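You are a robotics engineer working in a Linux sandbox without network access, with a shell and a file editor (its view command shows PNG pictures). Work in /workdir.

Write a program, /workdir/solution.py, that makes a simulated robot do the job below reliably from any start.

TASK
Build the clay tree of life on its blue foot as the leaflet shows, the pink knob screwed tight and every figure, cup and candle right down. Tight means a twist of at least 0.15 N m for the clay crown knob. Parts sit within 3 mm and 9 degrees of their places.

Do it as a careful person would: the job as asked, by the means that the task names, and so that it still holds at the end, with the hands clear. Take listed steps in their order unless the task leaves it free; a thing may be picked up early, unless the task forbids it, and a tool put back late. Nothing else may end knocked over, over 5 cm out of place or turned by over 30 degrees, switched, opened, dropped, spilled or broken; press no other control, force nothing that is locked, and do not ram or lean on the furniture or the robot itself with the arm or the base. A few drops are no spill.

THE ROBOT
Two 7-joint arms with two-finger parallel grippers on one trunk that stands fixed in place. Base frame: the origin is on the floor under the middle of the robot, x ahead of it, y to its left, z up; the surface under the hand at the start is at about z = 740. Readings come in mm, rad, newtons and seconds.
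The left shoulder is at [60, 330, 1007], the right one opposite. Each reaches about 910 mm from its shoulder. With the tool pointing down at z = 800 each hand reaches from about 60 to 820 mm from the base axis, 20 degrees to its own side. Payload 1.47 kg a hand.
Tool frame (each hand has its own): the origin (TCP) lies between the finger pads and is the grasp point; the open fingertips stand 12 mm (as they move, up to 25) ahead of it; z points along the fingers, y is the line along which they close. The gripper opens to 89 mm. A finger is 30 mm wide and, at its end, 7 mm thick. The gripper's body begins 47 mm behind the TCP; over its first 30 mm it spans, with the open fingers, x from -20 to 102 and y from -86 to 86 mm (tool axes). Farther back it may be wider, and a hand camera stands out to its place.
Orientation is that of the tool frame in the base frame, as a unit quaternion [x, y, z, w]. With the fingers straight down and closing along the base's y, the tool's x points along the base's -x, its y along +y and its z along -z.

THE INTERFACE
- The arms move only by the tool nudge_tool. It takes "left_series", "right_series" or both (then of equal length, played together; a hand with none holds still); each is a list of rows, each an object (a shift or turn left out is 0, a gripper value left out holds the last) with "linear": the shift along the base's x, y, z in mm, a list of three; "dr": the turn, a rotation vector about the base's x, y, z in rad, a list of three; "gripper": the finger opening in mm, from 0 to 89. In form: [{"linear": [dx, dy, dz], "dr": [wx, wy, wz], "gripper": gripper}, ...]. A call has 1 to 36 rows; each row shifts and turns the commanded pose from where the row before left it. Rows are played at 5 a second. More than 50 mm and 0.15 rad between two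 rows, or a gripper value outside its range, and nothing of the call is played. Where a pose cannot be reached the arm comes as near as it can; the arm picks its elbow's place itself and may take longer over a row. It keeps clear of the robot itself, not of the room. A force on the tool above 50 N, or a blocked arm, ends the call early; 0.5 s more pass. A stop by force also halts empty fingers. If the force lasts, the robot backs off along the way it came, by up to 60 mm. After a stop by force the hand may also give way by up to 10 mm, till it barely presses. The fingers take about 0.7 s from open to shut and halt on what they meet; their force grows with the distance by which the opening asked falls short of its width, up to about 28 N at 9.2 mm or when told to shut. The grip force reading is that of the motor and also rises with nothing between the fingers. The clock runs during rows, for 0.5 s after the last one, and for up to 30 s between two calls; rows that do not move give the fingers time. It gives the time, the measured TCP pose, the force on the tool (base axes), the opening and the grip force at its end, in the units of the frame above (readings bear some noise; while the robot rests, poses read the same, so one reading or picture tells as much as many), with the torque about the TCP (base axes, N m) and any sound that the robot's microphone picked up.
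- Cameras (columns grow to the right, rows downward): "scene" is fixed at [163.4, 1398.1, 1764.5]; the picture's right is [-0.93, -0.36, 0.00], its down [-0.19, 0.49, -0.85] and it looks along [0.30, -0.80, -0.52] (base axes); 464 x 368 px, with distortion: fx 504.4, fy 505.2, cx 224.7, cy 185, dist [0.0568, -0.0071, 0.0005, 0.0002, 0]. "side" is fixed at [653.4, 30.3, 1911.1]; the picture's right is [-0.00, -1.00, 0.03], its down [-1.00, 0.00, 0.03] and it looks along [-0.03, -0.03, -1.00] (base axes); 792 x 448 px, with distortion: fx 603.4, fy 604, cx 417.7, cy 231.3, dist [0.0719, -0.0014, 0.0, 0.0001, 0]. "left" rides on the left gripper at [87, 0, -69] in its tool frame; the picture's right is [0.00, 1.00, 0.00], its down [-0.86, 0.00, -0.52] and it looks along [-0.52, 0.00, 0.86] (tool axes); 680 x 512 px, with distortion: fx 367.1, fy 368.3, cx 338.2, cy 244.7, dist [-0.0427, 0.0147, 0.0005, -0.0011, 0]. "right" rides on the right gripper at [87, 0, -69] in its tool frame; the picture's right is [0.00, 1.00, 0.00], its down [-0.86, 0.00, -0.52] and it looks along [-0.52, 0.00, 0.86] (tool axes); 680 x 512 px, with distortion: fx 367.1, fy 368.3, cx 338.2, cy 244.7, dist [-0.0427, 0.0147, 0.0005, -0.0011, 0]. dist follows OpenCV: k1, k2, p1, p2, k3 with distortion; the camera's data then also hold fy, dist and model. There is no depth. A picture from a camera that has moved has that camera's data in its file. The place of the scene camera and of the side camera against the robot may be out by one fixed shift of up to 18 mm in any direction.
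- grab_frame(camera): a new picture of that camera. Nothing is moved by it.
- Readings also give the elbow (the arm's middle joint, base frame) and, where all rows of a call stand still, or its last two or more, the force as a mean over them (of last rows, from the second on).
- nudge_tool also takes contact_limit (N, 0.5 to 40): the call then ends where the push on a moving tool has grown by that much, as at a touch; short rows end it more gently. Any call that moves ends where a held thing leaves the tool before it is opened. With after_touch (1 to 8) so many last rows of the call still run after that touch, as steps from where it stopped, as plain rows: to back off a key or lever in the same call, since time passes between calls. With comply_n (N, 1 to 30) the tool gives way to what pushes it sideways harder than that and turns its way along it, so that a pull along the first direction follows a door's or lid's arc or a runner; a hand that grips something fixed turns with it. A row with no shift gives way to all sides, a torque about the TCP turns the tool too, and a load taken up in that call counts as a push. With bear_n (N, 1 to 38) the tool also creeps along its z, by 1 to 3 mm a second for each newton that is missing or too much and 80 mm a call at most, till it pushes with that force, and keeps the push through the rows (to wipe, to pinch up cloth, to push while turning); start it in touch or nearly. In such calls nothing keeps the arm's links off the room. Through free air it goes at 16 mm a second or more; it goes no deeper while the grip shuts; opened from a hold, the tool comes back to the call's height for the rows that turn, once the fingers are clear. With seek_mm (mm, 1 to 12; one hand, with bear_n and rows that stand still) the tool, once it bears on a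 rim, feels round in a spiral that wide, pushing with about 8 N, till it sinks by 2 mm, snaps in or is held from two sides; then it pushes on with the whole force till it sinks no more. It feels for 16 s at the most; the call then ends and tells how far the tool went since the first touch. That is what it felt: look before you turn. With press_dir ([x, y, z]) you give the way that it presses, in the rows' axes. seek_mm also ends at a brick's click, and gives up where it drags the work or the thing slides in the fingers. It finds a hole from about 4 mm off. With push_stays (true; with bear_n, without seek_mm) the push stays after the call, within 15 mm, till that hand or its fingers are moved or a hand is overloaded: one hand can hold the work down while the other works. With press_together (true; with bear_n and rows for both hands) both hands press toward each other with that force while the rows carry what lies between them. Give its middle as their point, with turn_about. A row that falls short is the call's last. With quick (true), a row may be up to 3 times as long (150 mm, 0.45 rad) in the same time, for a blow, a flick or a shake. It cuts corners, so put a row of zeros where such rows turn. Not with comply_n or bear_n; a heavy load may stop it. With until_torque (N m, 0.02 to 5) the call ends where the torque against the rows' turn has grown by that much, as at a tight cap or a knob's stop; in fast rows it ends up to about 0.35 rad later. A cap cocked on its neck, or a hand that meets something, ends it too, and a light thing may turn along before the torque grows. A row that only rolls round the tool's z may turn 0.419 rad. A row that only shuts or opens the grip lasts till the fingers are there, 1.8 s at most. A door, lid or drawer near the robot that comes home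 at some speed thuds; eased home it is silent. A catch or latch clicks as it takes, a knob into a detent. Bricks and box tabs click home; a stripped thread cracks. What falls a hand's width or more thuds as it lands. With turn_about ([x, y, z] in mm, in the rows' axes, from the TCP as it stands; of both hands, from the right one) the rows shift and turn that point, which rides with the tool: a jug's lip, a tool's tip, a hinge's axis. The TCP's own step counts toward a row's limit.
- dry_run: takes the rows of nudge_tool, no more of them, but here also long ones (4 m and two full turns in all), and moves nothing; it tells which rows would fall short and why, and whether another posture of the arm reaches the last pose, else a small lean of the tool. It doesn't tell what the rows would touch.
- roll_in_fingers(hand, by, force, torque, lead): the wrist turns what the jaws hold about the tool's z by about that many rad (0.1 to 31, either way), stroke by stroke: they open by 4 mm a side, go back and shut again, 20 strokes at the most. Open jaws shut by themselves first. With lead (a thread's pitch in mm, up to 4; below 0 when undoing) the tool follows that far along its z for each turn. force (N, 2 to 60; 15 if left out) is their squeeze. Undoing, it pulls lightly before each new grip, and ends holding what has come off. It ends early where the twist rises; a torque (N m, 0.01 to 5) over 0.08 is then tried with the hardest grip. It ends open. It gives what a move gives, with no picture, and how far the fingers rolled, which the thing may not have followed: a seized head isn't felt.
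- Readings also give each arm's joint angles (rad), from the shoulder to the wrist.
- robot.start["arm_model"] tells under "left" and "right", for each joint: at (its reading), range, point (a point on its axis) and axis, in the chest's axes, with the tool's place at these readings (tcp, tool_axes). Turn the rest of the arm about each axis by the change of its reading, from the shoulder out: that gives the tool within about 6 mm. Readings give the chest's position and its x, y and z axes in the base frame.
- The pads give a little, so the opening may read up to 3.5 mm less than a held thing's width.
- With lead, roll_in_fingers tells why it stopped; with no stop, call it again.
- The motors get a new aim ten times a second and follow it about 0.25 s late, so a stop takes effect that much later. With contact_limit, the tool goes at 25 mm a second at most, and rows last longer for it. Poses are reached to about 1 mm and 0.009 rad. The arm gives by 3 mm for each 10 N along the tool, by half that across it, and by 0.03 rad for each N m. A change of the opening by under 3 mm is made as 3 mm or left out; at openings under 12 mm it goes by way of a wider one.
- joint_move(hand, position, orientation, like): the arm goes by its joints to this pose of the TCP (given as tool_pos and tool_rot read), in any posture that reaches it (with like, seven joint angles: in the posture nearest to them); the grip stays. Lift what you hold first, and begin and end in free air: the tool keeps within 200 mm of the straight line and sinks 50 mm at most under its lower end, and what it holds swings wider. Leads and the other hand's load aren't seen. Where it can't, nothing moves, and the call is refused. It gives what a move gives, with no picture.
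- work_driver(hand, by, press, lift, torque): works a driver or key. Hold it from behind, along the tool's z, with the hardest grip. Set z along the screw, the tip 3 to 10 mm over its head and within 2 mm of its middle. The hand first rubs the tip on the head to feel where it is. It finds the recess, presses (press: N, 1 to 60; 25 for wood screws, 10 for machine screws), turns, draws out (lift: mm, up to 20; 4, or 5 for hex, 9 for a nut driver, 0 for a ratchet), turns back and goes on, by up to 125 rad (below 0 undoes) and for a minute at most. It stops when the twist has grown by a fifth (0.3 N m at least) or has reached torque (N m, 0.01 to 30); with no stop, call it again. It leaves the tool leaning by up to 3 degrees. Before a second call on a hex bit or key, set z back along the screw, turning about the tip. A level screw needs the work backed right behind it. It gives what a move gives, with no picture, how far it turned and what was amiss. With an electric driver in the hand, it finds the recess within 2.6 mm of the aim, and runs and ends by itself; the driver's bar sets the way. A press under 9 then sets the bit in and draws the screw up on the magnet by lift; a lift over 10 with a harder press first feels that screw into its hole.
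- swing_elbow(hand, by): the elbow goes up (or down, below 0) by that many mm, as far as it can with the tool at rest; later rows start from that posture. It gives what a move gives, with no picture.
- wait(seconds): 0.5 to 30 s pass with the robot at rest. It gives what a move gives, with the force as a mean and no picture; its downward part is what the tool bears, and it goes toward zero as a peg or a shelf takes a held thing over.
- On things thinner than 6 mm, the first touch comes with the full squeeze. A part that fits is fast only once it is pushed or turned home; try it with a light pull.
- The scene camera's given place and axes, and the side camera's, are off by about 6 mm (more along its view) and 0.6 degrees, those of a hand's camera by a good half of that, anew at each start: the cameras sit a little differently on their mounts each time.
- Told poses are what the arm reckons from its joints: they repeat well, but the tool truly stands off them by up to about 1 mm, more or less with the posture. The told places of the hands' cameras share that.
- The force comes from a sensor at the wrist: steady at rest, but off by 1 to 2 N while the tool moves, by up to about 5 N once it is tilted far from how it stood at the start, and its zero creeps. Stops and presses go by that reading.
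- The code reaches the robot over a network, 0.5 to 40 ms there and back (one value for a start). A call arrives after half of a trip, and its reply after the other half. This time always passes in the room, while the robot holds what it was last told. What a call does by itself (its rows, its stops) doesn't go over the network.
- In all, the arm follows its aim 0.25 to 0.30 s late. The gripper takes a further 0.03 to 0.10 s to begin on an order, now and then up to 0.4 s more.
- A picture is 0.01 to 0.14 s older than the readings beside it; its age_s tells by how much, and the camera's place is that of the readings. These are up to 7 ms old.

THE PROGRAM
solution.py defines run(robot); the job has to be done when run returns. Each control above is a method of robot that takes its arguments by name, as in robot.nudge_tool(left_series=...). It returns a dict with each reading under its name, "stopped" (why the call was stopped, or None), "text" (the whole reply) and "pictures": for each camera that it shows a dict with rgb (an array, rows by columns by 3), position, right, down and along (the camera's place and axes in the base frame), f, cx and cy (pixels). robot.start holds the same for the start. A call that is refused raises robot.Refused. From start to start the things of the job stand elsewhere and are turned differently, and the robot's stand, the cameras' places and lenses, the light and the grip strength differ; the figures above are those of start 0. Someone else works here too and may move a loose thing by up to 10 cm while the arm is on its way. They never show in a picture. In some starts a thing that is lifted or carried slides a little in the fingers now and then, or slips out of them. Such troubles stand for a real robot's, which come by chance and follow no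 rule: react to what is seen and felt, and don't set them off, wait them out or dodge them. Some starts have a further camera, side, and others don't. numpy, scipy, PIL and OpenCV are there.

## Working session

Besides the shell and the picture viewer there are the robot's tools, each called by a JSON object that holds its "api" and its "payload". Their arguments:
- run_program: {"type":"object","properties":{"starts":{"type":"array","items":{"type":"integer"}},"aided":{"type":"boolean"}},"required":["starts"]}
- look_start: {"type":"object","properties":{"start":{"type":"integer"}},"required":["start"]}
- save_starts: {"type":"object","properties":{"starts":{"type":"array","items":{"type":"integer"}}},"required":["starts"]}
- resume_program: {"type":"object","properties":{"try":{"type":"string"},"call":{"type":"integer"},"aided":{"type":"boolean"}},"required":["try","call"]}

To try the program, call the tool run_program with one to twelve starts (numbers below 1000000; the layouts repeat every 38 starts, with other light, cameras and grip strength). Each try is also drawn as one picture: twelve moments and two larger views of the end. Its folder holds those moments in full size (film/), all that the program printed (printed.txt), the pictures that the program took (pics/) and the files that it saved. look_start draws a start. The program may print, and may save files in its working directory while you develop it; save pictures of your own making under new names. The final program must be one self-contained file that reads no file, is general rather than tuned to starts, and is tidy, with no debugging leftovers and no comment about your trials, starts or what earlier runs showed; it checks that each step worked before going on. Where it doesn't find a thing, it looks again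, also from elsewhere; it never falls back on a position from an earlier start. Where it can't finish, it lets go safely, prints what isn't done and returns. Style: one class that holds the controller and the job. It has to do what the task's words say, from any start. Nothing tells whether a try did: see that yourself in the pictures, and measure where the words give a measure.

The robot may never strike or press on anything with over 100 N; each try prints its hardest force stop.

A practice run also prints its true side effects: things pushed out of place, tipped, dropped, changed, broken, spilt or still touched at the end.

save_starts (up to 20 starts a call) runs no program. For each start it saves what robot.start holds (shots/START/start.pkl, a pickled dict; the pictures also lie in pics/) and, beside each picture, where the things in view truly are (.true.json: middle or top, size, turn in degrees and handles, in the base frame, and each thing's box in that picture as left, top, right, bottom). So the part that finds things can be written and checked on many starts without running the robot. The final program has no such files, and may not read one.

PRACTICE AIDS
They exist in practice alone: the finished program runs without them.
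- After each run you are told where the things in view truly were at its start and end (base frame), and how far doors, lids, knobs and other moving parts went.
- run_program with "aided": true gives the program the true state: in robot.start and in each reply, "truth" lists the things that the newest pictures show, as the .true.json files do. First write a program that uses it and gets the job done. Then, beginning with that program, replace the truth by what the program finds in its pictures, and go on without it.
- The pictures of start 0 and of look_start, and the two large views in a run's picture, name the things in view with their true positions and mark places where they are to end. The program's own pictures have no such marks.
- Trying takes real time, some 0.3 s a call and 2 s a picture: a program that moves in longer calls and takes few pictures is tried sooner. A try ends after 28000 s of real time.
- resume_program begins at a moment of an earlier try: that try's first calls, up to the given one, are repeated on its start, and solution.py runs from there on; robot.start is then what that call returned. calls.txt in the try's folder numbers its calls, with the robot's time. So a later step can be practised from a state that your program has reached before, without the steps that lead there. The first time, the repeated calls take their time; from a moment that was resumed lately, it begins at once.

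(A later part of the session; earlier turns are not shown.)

{"api": "run_program", "payload": {"starts": [51,53,54,55,56,57,59,86]}}

```text
start 51: the program ran to its end; ended at 1791 s after 1243 calls; force stops 0; side effects: none; picture: runs/025_start51/film.png
truly, at the start (base frame, mm): short trunk bead middle [489.0, -470.0, 751.0], turned -149.0 degrees; wide clay bough middle [468.0, 9.0, 765.0], turned 79.0 degrees; tall trunk bead middle [479.0, -201.0, 762.0], turned 136.0 degrees; narrow clay bough middle [464.0, 279.0, 764.0], turned -108.0 degrees; clay marigold middle [585.0, 69.0, 759.0], turned -70.0 degrees; clay candle cup middle [704.0, -213.0, 758.0], turned 137.0 degrees; long candle middle [709.0, -302.0, 783.0], turned -98.0 degrees; clay marigold middle [475.0, 215.0, 755.0], turned -123.0 degrees; clay candle cup middle [630.0, -347.0, 767.0], turned -98.0 degrees; long candle middle [701.0, -357.0, 783.0], turned -98.0 degrees; clay marigold middle [705.0, 418.0, 759.0], turned -176.0 degrees; clay candle cup middle [622.0, -402.0, 767.0], turned -98.0 degrees; short candle middle [693.0, -413.0, 773.0], turned -98.0 degrees; clay marigold middle [648.0, 412.0, 759.0], turned -96.0 degrees; clay candle cup middle [614.0, -457.0, 767.0], turned -98.0 degrees; short candle middle [685.0, -468.0, 773.0], turned -98.0 degrees
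truly, at the end (base frame, mm): short trunk bead middle [650.0, -49.0, 787.0], turned 85.0 degrees; wide clay bough middle [650.0, -50.0, 823.0], turned 90.0 degrees; tall trunk bead middle [651.0, -49.0, 844.0], turned 149.0 degrees; narrow clay bough middle [650.0, -50.0, 890.0], turned 90.0 degrees; clay marigold middle [689.0, -88.0, 782.0], turned 29.0 degrees; clay candle cup middle [650.0, -106.0, 919.0], turned 166.0 degrees; long candle middle [650.0, -195.0, 895.0], turned 171.0 degrees; clay marigold middle [611.0, -89.0, 782.0], turned -150.0 degrees; clay candle cup middle [650.0, -195.0, 853.0], turned 10.0 degrees; long candle middle [650.0, 96.0, 895.0], turned -148.0 degrees; clay marigold middle [611.0, -11.0, 782.0], turned 90.0 degrees; clay candle cup middle [650.0, 96.0, 853.0], turned -5.0 degrees; short candle middle [650.0, -106.0, 951.0], turned -115.0 degrees; clay marigold middle [689.0, -11.0, 782.0], turned -150.0 degrees; clay candle cup middle [650.0, 8.0, 919.0], turned -8.0 degrees; short candle middle [651.0, 8.0, 951.0], turned -84.0 degrees

start 53: the program ran to its end; ended at 1615 s after 1078 calls; force stops 0; side effects: none; picture: runs/025_start53/film.png
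truly, at the start (base frame, mm): short trunk bead middle [359.0, -180.0, 751.0], turned -126.0 degrees; wide clay bough middle [396.0, 49.0, 765.0], turned -92.0 degrees; tall trunk bead middle [550.0, -434.0, 762.0], turned 171.0 degrees; narrow clay bough middle [384.0, 391.0, 764.0], turned -113.0 degrees; clay marigold middle [617.0, 533.0, 759.0], turned 154.0 degrees; clay candle cup middle [486.0, -59.0, 758.0], turned 91.0 degrees; long candle middle [641.0, -187.0, 783.0], turned -85.0 degrees; clay marigold middle [689.0, 467.0, 759.0], turned -130.0 degrees; clay candle cup middle [574.0, -249.0, 767.0], turned -85.0 degrees; long candle middle [646.0, -243.0, 783.0], turned -85.0 degrees; clay marigold middle [342.0, 278.0, 759.0], turned 136.0 degrees; clay candle cup middle [579.0, -305.0, 767.0], turned -85.0 degrees; short candle middle [651.0, -298.0, 773.0], turned -85.0 degrees; clay marigold middle [703.0, 261.0, 759.0], turned -167.0 degrees; clay candle cup middle [584.0, -361.0, 767.0], turned -85.0 degrees; short candle middle [656.0, -354.0, 773.0], turned -85.0 degrees
truly, at the end (base frame, mm): short trunk bead middle [551.0, 49.0, 787.0], turned -106.0 degrees; wide clay bough middle [550.0, 50.0, 823.0], turned 90.0 degrees; tall trunk bead middle [550.0, 50.0, 844.0], turned -161.0 degrees; narrow clay bough middle [550.0, 50.0, 890.0], turned 89.0 degrees; clay marigold middle [589.0, 10.0, 782.0], turned -150.0 degrees; clay candle cup middle [552.0, 107.0, 919.0], turned -125.0 degrees; long candle middle [549.0, -95.0, 895.0], turned 12.0 degrees; clay marigold middle [511.0, 89.0, 782.0], turned 120.0 degrees; clay candle cup middle [551.0, 194.0, 853.0], turned -111.0 degrees; long candle middle [551.0, 195.0, 895.0], turned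 -114.0 degrees; clay marigold middle [590.0, 88.0, 782.0], turned 0.0 degrees; clay candle cup middle [550.0, -95.0, 853.0], turned -72.0 degrees; short candle middle [550.0, -7.0, 951.0], turned 10.0 degrees; clay marigold middle [511.0, 11.0, 782.0], turned -151.0 degrees; clay candle cup middle [549.0, -7.0, 919.0], turned 32.0 degrees; short candle middle [552.0, 107.0, 951.0], turned -99.0 degrees

start 54: the program ran to its end; ended at 1741 s after 1170 calls; force stops 0; side effects: none; picture: runs/025_start54/film.png
truly, at the start (base frame, mm): short trunk bead middle [556.0, -194.0, 751.0], turned 33.0 degrees; wide clay bough middle [421.0, -142.0, 765.0], turned -82.0 degrees; tall trunk bead middle [507.0, -535.0, 762.0], turned 172.0 degrees; narrow clay bough middle [446.0, 182.0, 764.0], turned 123.0 degrees; clay marigold middle [608.0, 79.0, 759.0], turned 169.0 degrees; clay candle cup middle [655.0, -257.0, 767.0], turned -56.0 degrees; long candle middle [715.0, -217.0, 783.0], turned -56.0 degrees; clay marigold middle [403.0, 336.0, 759.0], turned -76.0 degrees; clay candle cup middle [687.0, -304.0, 767.0], turned -56.0 degrees; long candle middle [747.0, -264.0, 783.0], turned -56.0 degrees; clay marigold middle [489.0, 345.0, 759.0], turned -71.0 degrees; clay candle cup middle [718.0, -350.0, 767.0], turned -56.0 degrees; short candle middle [778.0, -310.0, 773.0], turned -56.0 degrees; clay marigold middle [593.0, 426.0, 759.0], turned -163.0 degrees; clay candle cup middle [749.0, -397.0, 767.0], turned -56.0 degrees; short candle middle [809.0, -356.0, 773.0], turned -56.0 degrees
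truly, at the end (base frame, mm): short trunk bead middle [599.0, -50.0, 787.0], turned 45.0 degrees; wide clay bough middle [600.0, -50.0, 823.0], turned 90.0 degrees; tall trunk bead middle [600.0, -50.0, 844.0], turned -62.0 degrees; narrow clay bough middle [600.0, -50.0, 890.0], turned 90.0 degrees; clay marigold middle [639.0, -89.0, 782.0], turned -120.0 degrees; clay candle cup middle [600.0, -107.0, 919.0], turned -54.0 degrees; long candle middle [601.0, 95.0, 895.0], turned 61.0 degrees; clay marigold middle [561.0, -89.0, 782.0], turned -150.0 degrees; clay candle cup middle [600.0, 95.0, 853.0], turned 59.0 degrees; long candle middle [599.0, -194.0, 895.0], turned 25.0 degrees; clay marigold middle [639.0, -12.0, 782.0], turned -150.0 degrees; clay candle cup middle [601.0, 7.0, 919.0], turned 10.0 degrees; short candle middle [601.0, 7.0, 951.0], turned 56.0 degrees; clay marigold middle [561.0, -11.0, 782.0], turned 90.0 degrees; clay candle cup middle [599.0, -195.0, 853.0], turned 37.0 degrees; short candle middle [600.0, -106.0, 951.0], turned 42.0 degrees

start 55: the program ran to its end; ended at 3058 s after 1791 calls; force stops 0; side effects: none; picture: runs/025_start55/film.png
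truly, at the start (base frame, mm): short trunk bead middle [758.0, -287.0, 751.0], turned 49.0 degrees; wide clay bough middle [379.0, -21.0, 765.0], turned -80.0 degrees; tall trunk bead middle [523.0, -169.0, 762.0], turned -3.0 degrees; narrow clay bough middle [383.0, 229.0, 764.0], turned -89.0 degrees; clay marigold middle [455.0, 269.0, 759.0], turned 76.0 degrees; clay candle cup middle [510.0, -251.0, 767.0], turned -95.0 degrees; long candle middle [582.0, -257.0, 783.0], turned -95.0 degrees; clay marigold middle [667.0, 362.0, 759.0], turned -120.0 degrees; clay candle cup middle [506.0, -307.0, 767.0], turned -95.0 degrees; long candle middle [577.0, -313.0, 783.0], turned -95.0 degrees; clay marigold middle [632.0, 67.0, 759.0], turned 16.0 degrees; clay candle cup middle [501.0, -362.0, 767.0], turned -95.0 degrees; short candle middle [573.0, -369.0, 773.0], turned -95.0 degrees; clay marigold middle [563.0, 75.0, 759.0], turned -111.0 degrees; clay candle cup middle [496.0, -418.0, 767.0], turned -95.0 degrees; short candle middle [568.0, -424.0, 773.0], turned -95.0 degrees
truly, at the end (base frame, mm): short trunk bead middle [550.0, -51.0, 787.0], turned 73.0 degrees; wide clay bough middle [550.0, -50.0, 823.0], turned 90.0 degrees; tall trunk bead middle [523.0, -169.0, 762.0], turned -3.0 degrees; narrow clay bough middle [383.0, 229.0, 764.0], turned -89.0 degrees; clay marigold middle [511.0, -11.0, 782.0], turned 0.0 degrees; clay candle cup middle [510.0, -251.0, 767.0], turned -95.0 degrees; long candle middle [582.0, -257.0, 783.0], turned -95.0 degrees; clay marigold middle [589.0, -11.0, 782.0], turned 90.0 degrees; clay candle cup middle [506.0, -307.0, 767.0], turned -95.0 degrees; long candle middle [577.0, -313.0, 783.0], turned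 -95.0 degrees; clay marigold middle [511.0, -90.0, 782.0], turned 60.0 degrees; clay candle cup middle [501.0, -362.0, 767.0], turned -95.0 degrees; short candle middle [573.0, -369.0, 773.0], turned -95.0 degrees; clay marigold middle [589.0, -89.0, 782.0], turned -30.0 degrees; clay candle cup middle [496.0, -418.0, 767.0], turned -95.0 degrees; short candle middle [568.0, -424.0, 773.0], turned -95.0 degrees

start 56: the program ran to its end; ended at 2440 s after 1499 calls; force stops 0; side effects: none; picture: runs/025_start56/film.png
truly, at the start (base frame, mm): short trunk bead middle [400.0, -338.0, 751.0], turned -5.0 degrees; wide clay bough middle [378.0, 112.0, 765.0], turned 74.0 degrees; tall trunk bead middle [361.0, -106.0, 762.0], turned 41.0 degrees; narrow clay bough middle [388.0, 399.0, 764.0], turned -93.0 degrees; clay marigold middle [448.0, 419.0, 759.0], turned -174.0 degrees; clay candle cup middle [580.0, -61.0, 767.0], turned -67.0 degrees; long candle middle [646.0, -33.0, 783.0], turned -67.0 degrees; clay marigold middle [525.0, 615.0, 759.0], turned -94.0 degrees; clay candle cup middle [602.0, -113.0, 767.0], turned -67.0 degrees; long candle middle [668.0, -85.0, 783.0], turned -67.0 degrees; clay marigold middle [680.0, 436.0, 759.0], turned -2.0 degrees; clay candle cup middle [623.0, -164.0, 767.0], turned -67.0 degrees; short candle middle [690.0, -137.0, 773.0], turned -67.0 degrees; clay marigold middle [664.0, 92.0, 759.0], turned 70.0 degrees; clay candle cup middle [645.0, -216.0, 767.0], turned -67.0 degrees; short candle middle [711.0, -188.0, 773.0], turned -67.0 degrees
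truly, at the end (base frame, mm): short trunk bead middle [550.0, 150.0, 787.0], turned 137.0 degrees; wide clay bough middle [550.0, 150.0, 823.0], turned -90.0 degrees; tall trunk bead middle [551.0, 150.0, 844.0], turned 106.0 degrees; narrow clay bough middle [551.0, 150.0, 890.0], turned -91.0 degrees; clay marigold middle [589.0, 188.0, 782.0], turned 91.0 degrees; clay candle cup middle [552.0, 206.0, 919.0], turned -127.0 degrees; long candle middle [552.0, 296.0, 895.0], turned 44.0 degrees; clay marigold middle [512.0, 189.0, 782.0], turned 150.0 degrees; clay candle cup middle [552.0, 295.0, 853.0], turned 49.0 degrees; long candle middle [549.0, 6.0, 895.0], turned -23.0 degrees; clay marigold middle [511.0, 112.0, 782.0], turned 60.0 degrees; clay candle cup middle [549.0, 5.0, 853.0], turned -65.0 degrees; short candle middle [550.0, 94.0, 951.0], turned -63.0 degrees; clay marigold middle [590.0, 111.0, 782.0], turned 180.0 degrees; clay candle cup middle [550.0, 93.0, 919.0], turned -72.0 degrees; short candle middle [552.0, 206.0, 951.0], turned -67.0 degrees

start 57: the program ran to its end; ended at 1952 s after 1278 calls; force stops 0; side effects: none; picture: runs/025_start57/film.png
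truly, at the start (base frame, mm): short trunk bead middle [603.0, -391.0, 751.0], turned -180.0 degrees; wide clay bough middle [362.0, -6.0, 765.0], turned -94.0 degrees; tall trunk bead middle [331.0, -250.0, 762.0], turned 63.0 degrees; narrow clay bough middle [363.0, 309.0, 764.0], turned -104.0 degrees; clay marigold middle [394.0, 195.0, 759.0], turned 40.0 degrees; clay candle cup middle [414.0, -276.0, 767.0], turned -82.0 degrees; long candle middle [485.0, -266.0, 783.0], turned -82.0 degrees; clay marigold middle [432.0, 31.0, 759.0], turned -86.0 degrees; clay candle cup middle [422.0, -332.0, 767.0], turned -82.0 degrees; long candle middle [493.0, -322.0, 783.0], turned -82.0 degrees; clay marigold middle [565.0, 430.0, 759.0], turned 171.0 degrees; clay candle cup middle [430.0, -387.0, 767.0], turned -82.0 degrees; short candle middle [501.0, -377.0, 773.0], turned -82.0 degrees; clay marigold middle [687.0, -2.0, 759.0], turned -107.0 degrees; clay candle cup middle [438.0, -443.0, 767.0], turned -82.0 degrees; short candle middle [509.0, -433.0, 773.0], turned -82.0 degrees
truly, at the end (base frame, mm): short trunk bead middle [550.0, -49.0, 787.0], turned -39.0 degrees; wide clay bough middle [550.0, -50.0, 823.0], turned 90.0 degrees; tall trunk bead middle [550.0, -50.0, 844.0], turned -156.0 degrees; narrow clay bough middle [550.0, -50.0, 890.0], turned -90.0 degrees; clay marigold middle [589.0, -11.0, 782.0], turned -90.0 degrees; clay candle cup middle [550.0, -195.0, 853.0], turned -164.0 degrees; long candle middle [550.0, -194.0, 895.0], turned 24.0 degrees; clay marigold middle [511.0, -11.0, 782.0], turned -120.0 degrees; clay candle cup middle [552.0, 95.0, 853.0], turned -27.0 degrees; long candle middle [552.0, 96.0, 895.0], turned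 -91.0 degrees; clay marigold middle [511.0, -89.0, 782.0], turned -119.0 degrees; clay candle cup middle [550.0, -106.0, 919.0], turned -54.0 degrees; short candle middle [550.0, 8.0, 951.0], turned 44.0 degrees; clay marigold middle [589.0, -89.0, 782.0], turned -30.0 degrees; clay candle cup middle [550.0, 8.0, 919.0], turned 177.0 degrees; short candle middle [550.0, -106.0, 951.0], turned 28.0 degrees

start 59: the program ran to its end; ended at 1717 s after 1125 calls; force stops 0; side effects: none; picture: runs/025_start59/film.png
truly, at the start (base frame, mm): short trunk bead middle [659.0, -516.0, 751.0], turned -24.0 degrees; wide clay bough middle [471.0, -210.0, 765.0], turned 88.0 degrees; tall trunk bead middle [897.0, -413.0, 762.0], turned -63.0 degrees; narrow clay bough middle [482.0, 220.0, 764.0], turned 119.0 degrees; clay marigold middle [577.0, 439.0, 759.0], turned 40.0 degrees; clay candle cup middle [587.0, -228.0, 767.0], turned -102.0 degrees; long candle middle [657.0, -243.0, 783.0], turned -102.0 degrees; clay marigold middle [770.0, -17.0, 759.0], turned -177.0 degrees; clay candle cup middle [575.0, -283.0, 767.0], turned -102.0 degrees; long candle middle [646.0, -298.0, 783.0], turned -102.0 degrees; clay marigold middle [667.0, 80.0, 759.0], turned 42.0 degrees; clay candle cup middle [564.0, -338.0, 767.0], turned -102.0 degrees; short candle middle [634.0, -353.0, 773.0], turned -102.0 degrees; clay marigold middle [483.0, 8.0, 759.0], turned 105.0 degrees; clay candle cup middle [552.0, -392.0, 767.0], turned -102.0 degrees; short candle middle [623.0, -407.0, 773.0], turned -102.0 degrees
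truly, at the end (base frame, mm): short trunk bead middle [651.0, -50.0, 787.0], turned 39.0 degrees; wide clay bough middle [650.0, -50.0, 823.0], turned 89.0 degrees; tall trunk bead middle [650.0, -50.0, 844.0], turned 30.0 degrees; narrow clay bough middle [650.0, -50.0, 890.0], turned 91.0 degrees; clay marigold middle [611.0, -89.0, 782.0], turned -120.0 degrees; clay candle cup middle [652.0, -107.0, 919.0], turned -153.0 degrees; long candle middle [648.0, -194.0, 895.0], turned 70.0 degrees; clay marigold middle [611.0, -11.0, 782.0], turned 120.0 degrees; clay candle cup middle [649.0, 7.0, 919.0], turned -118.0 degrees; long candle middle [652.0, 96.0, 895.0], turned -155.0 degrees; clay marigold middle [689.0, -89.0, 782.0], turned 90.0 degrees; clay candle cup middle [648.0, -195.0, 853.0], turned -18.0 degrees; short candle middle [652.0, -106.0, 951.0], turned -103.0 degrees; clay marigold middle [690.0, -11.0, 782.0], turned 0.0 degrees; clay candle cup middle [652.0, 95.0, 853.0], turned 11.0 degrees; short candle middle [650.0, 7.0, 951.0], turned -99.0 degrees

start 86: the program ran to its end; ended at 863 s after 578 calls; force stops 0; side effects: none; picture: runs/025_start86/film.png
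truly, at the start (base frame, mm): short trunk bead middle [517.0, -93.0, 751.0], turned 113.0 degrees; wide clay bough middle [369.0, -56.0, 765.0], turned -80.0 degrees; tall trunk bead middle [558.0, -456.0, 762.0], turned -153.0 degrees; narrow clay bough middle [402.0, 284.0, 764.0], turned 22.0 degrees; clay marigold middle [766.0, 75.0, 759.0], turned -179.0 degrees; clay candle cup middle [499.0, -183.0, 767.0], turned -90.0 degrees; long candle middle [571.0, -183.0, 783.0], turned -90.0 degrees; clay marigold middle [620.0, 204.0, 759.0], turned -64.0 degrees; clay candle cup middle [499.0, -239.0, 767.0], turned -90.0 degrees; long candle middle [571.0, -239.0, 783.0], turned -90.0 degrees; clay marigold middle [478.0, 555.0, 759.0], turned -75.0 degrees; clay candle cup middle [499.0, -295.0, 767.0], turned -90.0 degrees; short candle middle [571.0, -295.0, 773.0], turned -90.0 degrees; clay marigold middle [464.0, 377.0, 759.0], turned -174.0 degrees; clay candle cup middle [500.0, -351.0, 767.0], turned -90.0 degrees; short candle middle [572.0, -351.0, 773.0], turned -90.0 degrees
truly, at the end (base frame, mm): short trunk bead middle [550.0, 49.0, 787.0], turned -126.0 degrees; wide clay bough middle [426.0, -55.0, 758.0], turned -85.0 degrees; tall trunk bead middle [558.0, -456.0, 762.0], turned -153.0 degrees; narrow clay bough middle [402.0, 284.0, 764.0], turned 22.0 degrees; clay marigold middle [511.0, 11.0, 782.0], turned -150.0 degrees; clay candle cup middle [499.0, -183.0, 767.0], turned -90.0 degrees; long candle middle [572.0, -183.0, 783.0], turned -90.0 degrees; clay marigold middle [511.0, 89.0, 782.0], turned -150.0 degrees; clay candle cup middle [499.0, -239.0, 767.0], turned -90.0 degrees; long candle middle [572.0, -239.0, 783.0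], turned -90.0 degrees; clay marigold middle [589.0, 89.0, 782.0], turned 120.0 degrees; clay candle cup middle [500.0, -295.0, 767.0], turned -90.0 degrees; short candle middle [572.0, -295.0, 773.0], turned -90.0 degrees; clay marigold middle [589.0, 11.0, 782.0], turned -90.0 degrees; clay candle cup middle [500.0, -351.0, 767.0], turned -90.0 degrees; short candle middle [572.0, -351.0, 773.0], turned -90.0 degrees
```

```bash
cd /workdir && ./S 025 | cut -c1-170 | head -260
```

```text
## 025_start51
  m215 call 230 short bead
     lifted w 38.8
     [253] SOUND ['heard: thud']
     [253] STOP nudge_tool: stopped in row 15 (right hand): the held thing left the tool; the commanded pose is now the measured one
     PRINT short bead: the right hand fell short: stopped in row 15 (right hand): the held thing left the tool; the commanded pose is now the mea
     forget short bead [ 488.8 -470.5  739.6]
     SEARCH [ 534.  -349.7  977.7] {'short bead': 1}
     found short bead [ 548.4 -207.2  739.6] tilt 0 e0.92
  m225 call 321 wide bough
     plan left w57 pick 15/8 o69 place 15/8 c3.0 REST [ 560.9 -126.   748.6] t93
     plan left w57 pick -3/7 o64 place -3/6 c3.9 REST [530.  -95.1 748.6] t93
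  m227 call 354 wide bough
     [374] STOP nudge_tool: stopped in row 7 (left hand): the held thing left the tool; the commanded pose is now the measured one
     PRINT wide bough: the left hand fell short: stopped in row 7 (left hand): the held thing left the tool; the commanded pose is now the measur
     forget wide bough [468.8   8.8 739.6]
     SEARCH [478.4  47.7 976.8] {'wide bough': 1}
     found wide bough [466.4  17.2 739.7] tilt 0 e0.94
  m228 call 437 left bird
     plan left w14 pick 15/10 o56 place -2/10 c3.7 REST [468.3 -48.6 750.7] t80
  m240 call 518 right bird
     plan left w33 pick 0/10 o65 place -15/10 c4.2 REST [468.3 -11.4 750.7] t80
  m240 call 657 narrow bough
     [679] SOUND ['heard: thud']
     [679] STOP nudge_tool: stopped in row 8 (left hand): the held thing left the tool; the commanded pose is now the measured one
     PRINT narrow bough: the left hand fell short: stopped in row 8 (left hand): the held thing left the tool; the commanded pose is now the meas
     forget narrow bough [464.2 279.3 739.6]
     SEARCH [496.4 295.  974.9] {'narrow bough': 1}
     found narrow bough [465.8 395.8 739.6] tilt 0 e0.94
  m240 call 690 narrow bough
     [711] STOP nudge_tool: stopped in row 6 (left hand): the held thing left the tool; the commanded pose is now the measured one
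     PRINT narrow bough: the left hand was stopped: stopped in row 6 (left hand): the held thing left the tool; the commanded pose is now the mea
     forget narrow bough [465.6 396.1 739.6]
     SEARCH [467.3 397.8 804. ] {'narrow bough': 1}
     found narrow bough [469.4 391.8 739.7] tilt 0 e0.95
  m241 call 1219 inspect
     PRINT The tree is built.
== m241 call 1243 t1791 cpu149 wall2448 END todo []
## 025_start53
  m216 call 211 short bead
     PRINT short bead: joint_move was refused: it found no way there; nothing moved
  m242 call 414 right bird
     plan left w15 pick -15/4 o55 place -2/10 c4.9 REST [403.7 -12.6 750.3] t80
  m242 call 495 tall bead
     PRINT tall bead: the tall bead has moved
  m242 call 510 tall bead
     forget tall bead [ 550.6 -434.   739.6]
     PRINT tall bead: the tall bead is no longer where it was
  m247 call 1052 inspect
     PRINT The tree is built.
== m247 call 1078 t1615 cpu158 wall2208 END todo []
## 025_start54
  m212 call 52 far left marigold
     PRINT far left marigold: the marigold has moved
  m213 call 65 far left marigold
     forget marigold [403.7 335.2 752.8]
     PRINT far left marigold: the marigold is no longer where it was
  m225 call 303 wide bough
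     plan right w36 pick 0/9 o48 place -16/10 c4.3 REST [467.   57.3 750.4] t80
     plan right w39 pick 15/6 o56 place 8/10 c3.8 REST [484.3  64.6 750.4] t80
  m237 call 391 left bird
     seated left bird d [ 0.1 -0.4 -0.2] rot179.3 e0.85 c0.73 a729 NOT OK
     seated left bird d [-0.1 -0.3 -0.1] rot179.4 e0.86 c0.64 a628 NOT OK
  m238 call 843 lower right cup
     PRINT lower right cup: the foot is no longer where it was
  m239 call 900 sun
     plan left w49 pick 15/8 o61 place 15/7 c3.4 REST [450.   12.9 748.3] t93
     LET DOWN [450. -18.] 0
     [926] STOP nudge_tool: stopped in row 13 (left hand): the force on the tool changed by as much as was asked; the commanded pose now lies on 
  m241 call 1144 inspect
     PRINT The tree is built.
== m241 call 1170 t1741 cpu148 wall2323 END todo []
## 025_start55
  
     survey missing {'bird': 1} table 739.5183110000382
     SEARCH [660.  -52.  739.5] {'bird': 1}
  m226 call 448 left bird
     plan left w49 pick 15/10 o62 place 17/2 c4.3 REST [423.3   5.3 750.6] t80
  m239 call 481 left bird
     plan left w35 pick 50/10 o49 place 26/9 c4.2 REST [403.7 -20.6 750.6] t80
  m239 call 562 right bird
     PRINT right bird: no bird is to be seen
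     SEARCH [500.   0.   0.] {'bird': 1}
  m239 call 663 right bird
     PRINT right bird: no bird is to be seen
     SEARCH [500.   0.   0.] {'bird': 1}
  m239 call 767 right bird
     PRINT right bird: no bird is to be seen
     SEARCH [500.   0.   0.] {'bird': 1}
  m239 call 869 right bird
     PRINT right bird: no bird is to be seen
     SEARCH [500.   0.   0.] {'bird': 1}
  m239 call 972 right bird
     PRINT right bird: no bird is to be seen
     SEARCH [500.   0.   0.] {'bird': 1}
  m239 call 1074 right bird
     PRINT right bird: no bird is to be seen
     SEARCH [500.   0.   0.] {'bird': 1}
  m239 call 1176 right bird
     PRINT right bird: no bird is to be seen
     SEARCH [500.   0.   0.] {'bird': 1}
  m239 call 1278 right bird
     PRINT right bird: no bird is to be seen
     SEARCH [500.   0.   0.] {'bird': 1}
  m239 call 1381 right bird
     PRINT right bird: no bird is to be seen
     SEARCH [500.   0.   0.] {'bird': 1}
  m239 call 1483 right bird
     PRINT right bird: no bird is to be seen
     SEARCH [500.   0.   0.] {'bird': 1}
  m239 call 1586 right bird
     PRINT right bird: no bird is to be seen
     SEARCH [500.   0.   0.] {'bird': 1}
  m239 call 1688 right bird
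     PRINT right bird: no bird is to be seen
     SEARCH [500.   0.   0.] {'bird': 1}
     PRINT Not done: right bird, tall bead, narrow bough, knob, tightening of the knob, upper left cup, upper right cup, lower left cup, lower ri
== m239 call 1791 t3058 cpu565 wall2682 END todo ['right bird', 'tall bead', 'narrow bough', 'knob', 'tighteni
## 025_start56
  
     survey missing {'bird': 1} table 739.7874434201337
     SEARCH [660.  148.  739.8] {'bird': 1}
  m222 call 162 far left marigold
     PRINT far left marigold: the marigold has moved
     SEARCH [500.   0.   0.] {'bird': 1}
  m222 call 282 far left marigold
     forget marigold [680.1 436.1 753.1]
     PRINT far left marigold: the marigold is no longer where it was
     SEARCH [680.1 436.1 767.1] {'bird': 1}
  m224 call 509 near right marigold
     plan left w32 pick 55/5 o40 place -27/5 c6.9 REST [466.5  35.2 760. ] t103
  m225 call 543 near right marigold
     seated near right marigold d [ 0.2  0.2 -0.1] rot5.0 e0.85 c0.64 a723 NOT OK
     seated near right marigold d [ 0.2  0.2 -0.2] rot4.5 e0.86 c0.50 a786 NOT OK
  m227 call 768 left bird
     plan left w40 pick 0/9 o52 place 1/10 c2.7 REST [424.3  88.6 750.8] t80
  m239 call 856 right bird
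     plan left w36 pick 0/6 o43 place 15/10 c4.6 REST [440.6  72.3 750.8] t80
  m240 call 1478 inspect
     PRINT The tree is built.
== m240 call 1499 t2440 cpu291 wall3004 END todo []
## 025_start57
  m216 call 223 short bead
     forget short bead [ 602.9 -391.3  739.8]
     PRINT short bead: the short bead is no longer where it was
     SEARCH [ 602.9 -391.3  750.8] {'short bead': 1}
     found short bead [ 665.6 -398.9  739.8] tilt 0 e0.85
  m226 call 299 wide bough
     plan left w40 pick 15/10 o70 place 26/9 c3.8 REST [ 440.3 -143.4  750.9] t80
     plan left w40 pick 15/10 o70 place 27/10 c3.6 REST [430.7  47.3 750.9] t80
  m239 call 391 left bird
     seated left bird d [0.2 0.6 1.7] rot119.9 e0.81 c0.80 a637 NOT OK
     seated left bird d [-0.  -0.2  0.2] rot120.6 e0.79 c0.56 a576 NOT OK
  m239 call 506 right bird
     plan left w33 pick 0/10 o65 place -15/10 c3.3 REST [387.4   0.3 750.9] t80
  m239 call 542 right bird
     PRINT right bird: joint_move was refused: it found no way there; nothing moved
  m239 call 586 right bird
     plan left w39 pick 0/10 o68 place 15/9 c2.6 REST [408.3  16.6 750.9] t80
  m240 call 1009 sun
     plan left w72 pick 15/9 o82 place 15/8 c3.0 REST [406.  -32.9 748.7] t93
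  m242 call 1249 inspect
     PRINT The tree is built.
== m242 call 1278 t1952 cpu168 wall2509 END todo []
## 025_start59
  m216 call 180 near right marigold
     plan left w33 pick 63/2 o40 place -16/10 c7.0 REST [479.4  33.6 754.1] t84
  m238 call 423 right bird
     seated right bird d [-0.   0.2 -0.1] rot106.4 e0.70 c0.70 a729 NOT OK
     seated right bird d [0.1 0.  0.2] rot106.3 e0.81 c0.61 a663 NOT OK
  m239 call 866 sun
     plan left w49 pick 15/8 o65 place 15/9 c3.3 REST [466.   12.9 748.3] t93
     LET DOWN [466. -18.] 0
     [891] STOP nudge_tool: stopped in row 14 (left hand): the force on the tool changed by as much as was asked; the commanded pose now lies on 
  m241 call 1100 inspect
     AMISS lower right cup 2
     PRINT The tree is built.
== m241 call 1125 t1717 cpu154 wall2434 END todo []
## 025_start86
  m216 call 276 wide bough
     [296] STOP nudge_tool: stopped in row 5 (right hand): the held thing left the tool; the commanded pose is now the measured one
     PRINT wide bough: the right hand fell short: stopped in row 5 (right hand): the held thing left the tool; the commanded pose is now the meas
     forget wide bough [368.5 -55.8 740.5]
     SEARCH [ 376.7 -106.4  929.7] {'wide bough': 1}
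     found wide bough [430.6 -54.4 739.8] tilt 0 e0.22
  m220 call 307 wide bough
     forget wide bough [430.6 -54.4 739.8]
     PRINT wide bough: the wide bough is no longer where it was
     SEARCH [430.6 -54.4 761.8] {'wide bough': 1}
     found wide bough [428.6 -60.2 739.8] tilt 0 e0.22
  m220 call 323 wide bough
     forget wide bough [428.6 -60.2 739.8]
     PRINT wide bough: the wide bough is no longer where it was
  m220 call 331 wide bough
     forget wide bough [425.5 -57.6 739.8]
     PRINT wide bough: the wide bough is no longer where it was
     SEARCH [425.5 -57.6 761.8] {'wide bough': 1}
     found wide bough [426.1 -55.7 739.8] tilt 0 e0.23
  m232 call 359 wide bough
     forget wide bough [426.1 -55.7 739.8]
     PRINT wide bough: the wide bough is no longer where it was
  m232 call 367 wide bough
     forget wide bough [419.4 -59.6 739.8]
     PRINT wide bough: the wide bough is no longer where it was
     SEARCH [419.4 -59.6 761.8] {'wide bough': 1}
     found wide bough [423.  -27.  739.8] tilt 0 e0.36
  m232 call 416 wide bough
     forget wide bough [423.  -27.  739.8]
     PRINT wide bough: the wide bough is no longer where it was
     SEARCH [423.  -27.  761.8] {'wide bough': 1}
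     found wide bough [427.3 -61.6 739.8] tilt 0 e0.21
  m232 call 432 wide bough
     forget wide bough [427.3 -61.6 739.8]
     PRINT wide bough: the wide bough is no longer where it was
     SEARCH [427.3 -61.6 761.8] {'wide bough': 1}
     found wide bough [1046.9 -347.4  739.8] tilt 0 e0.71
  m233 call 479 wide bough
     forget wide bough [1046.9 -347.4  739.8]
     PRINT wide bough: the wide bough is no longer where it was
  m236 call 489 wide bough
     forget wide bough [ 826.1 -595.8  739.8]
     PRINT wide bough: the wide bough is no longer where it was
     SEARCH [ 826.1 -595.8  761.8] {'wide bough': 1}
     found wide bough [ 798.7 -595.4  739.8] tilt 0 e0.38
  m236 call 525 wide bough
     forget wide bough [ 798.7 -595.4  739.8]
     PRINT wide bough: the wide bough is no longer where it was
     SEARCH [ 798.7 -595.4  761.8] {'wide bough': 1}
     found wide bough [417.8 -53.2 739.8] tilt 0 e0.34
  m236 call 559 wide bough
     forget wide bough [417.8 -53.2 739.8]
     PRINT wide bough: the wide bough is no longer where it was
     SEARCH [417.8 -53.2 761.8] {'wide bough': 1}
     found wide bough [426.8 -53.6 739.8] tilt 0 e0.21
     PRINT Not done: wide bough, left bird, right bird, tall bead, narrow bough, knob, tightening of the knob, upper left cup, upper right cup, l
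== m236 call 578 t863 cpu98 wall833 END todo ['wide bough', 'left bird', 'right bird', 'tall bead', 'narrow bo
```

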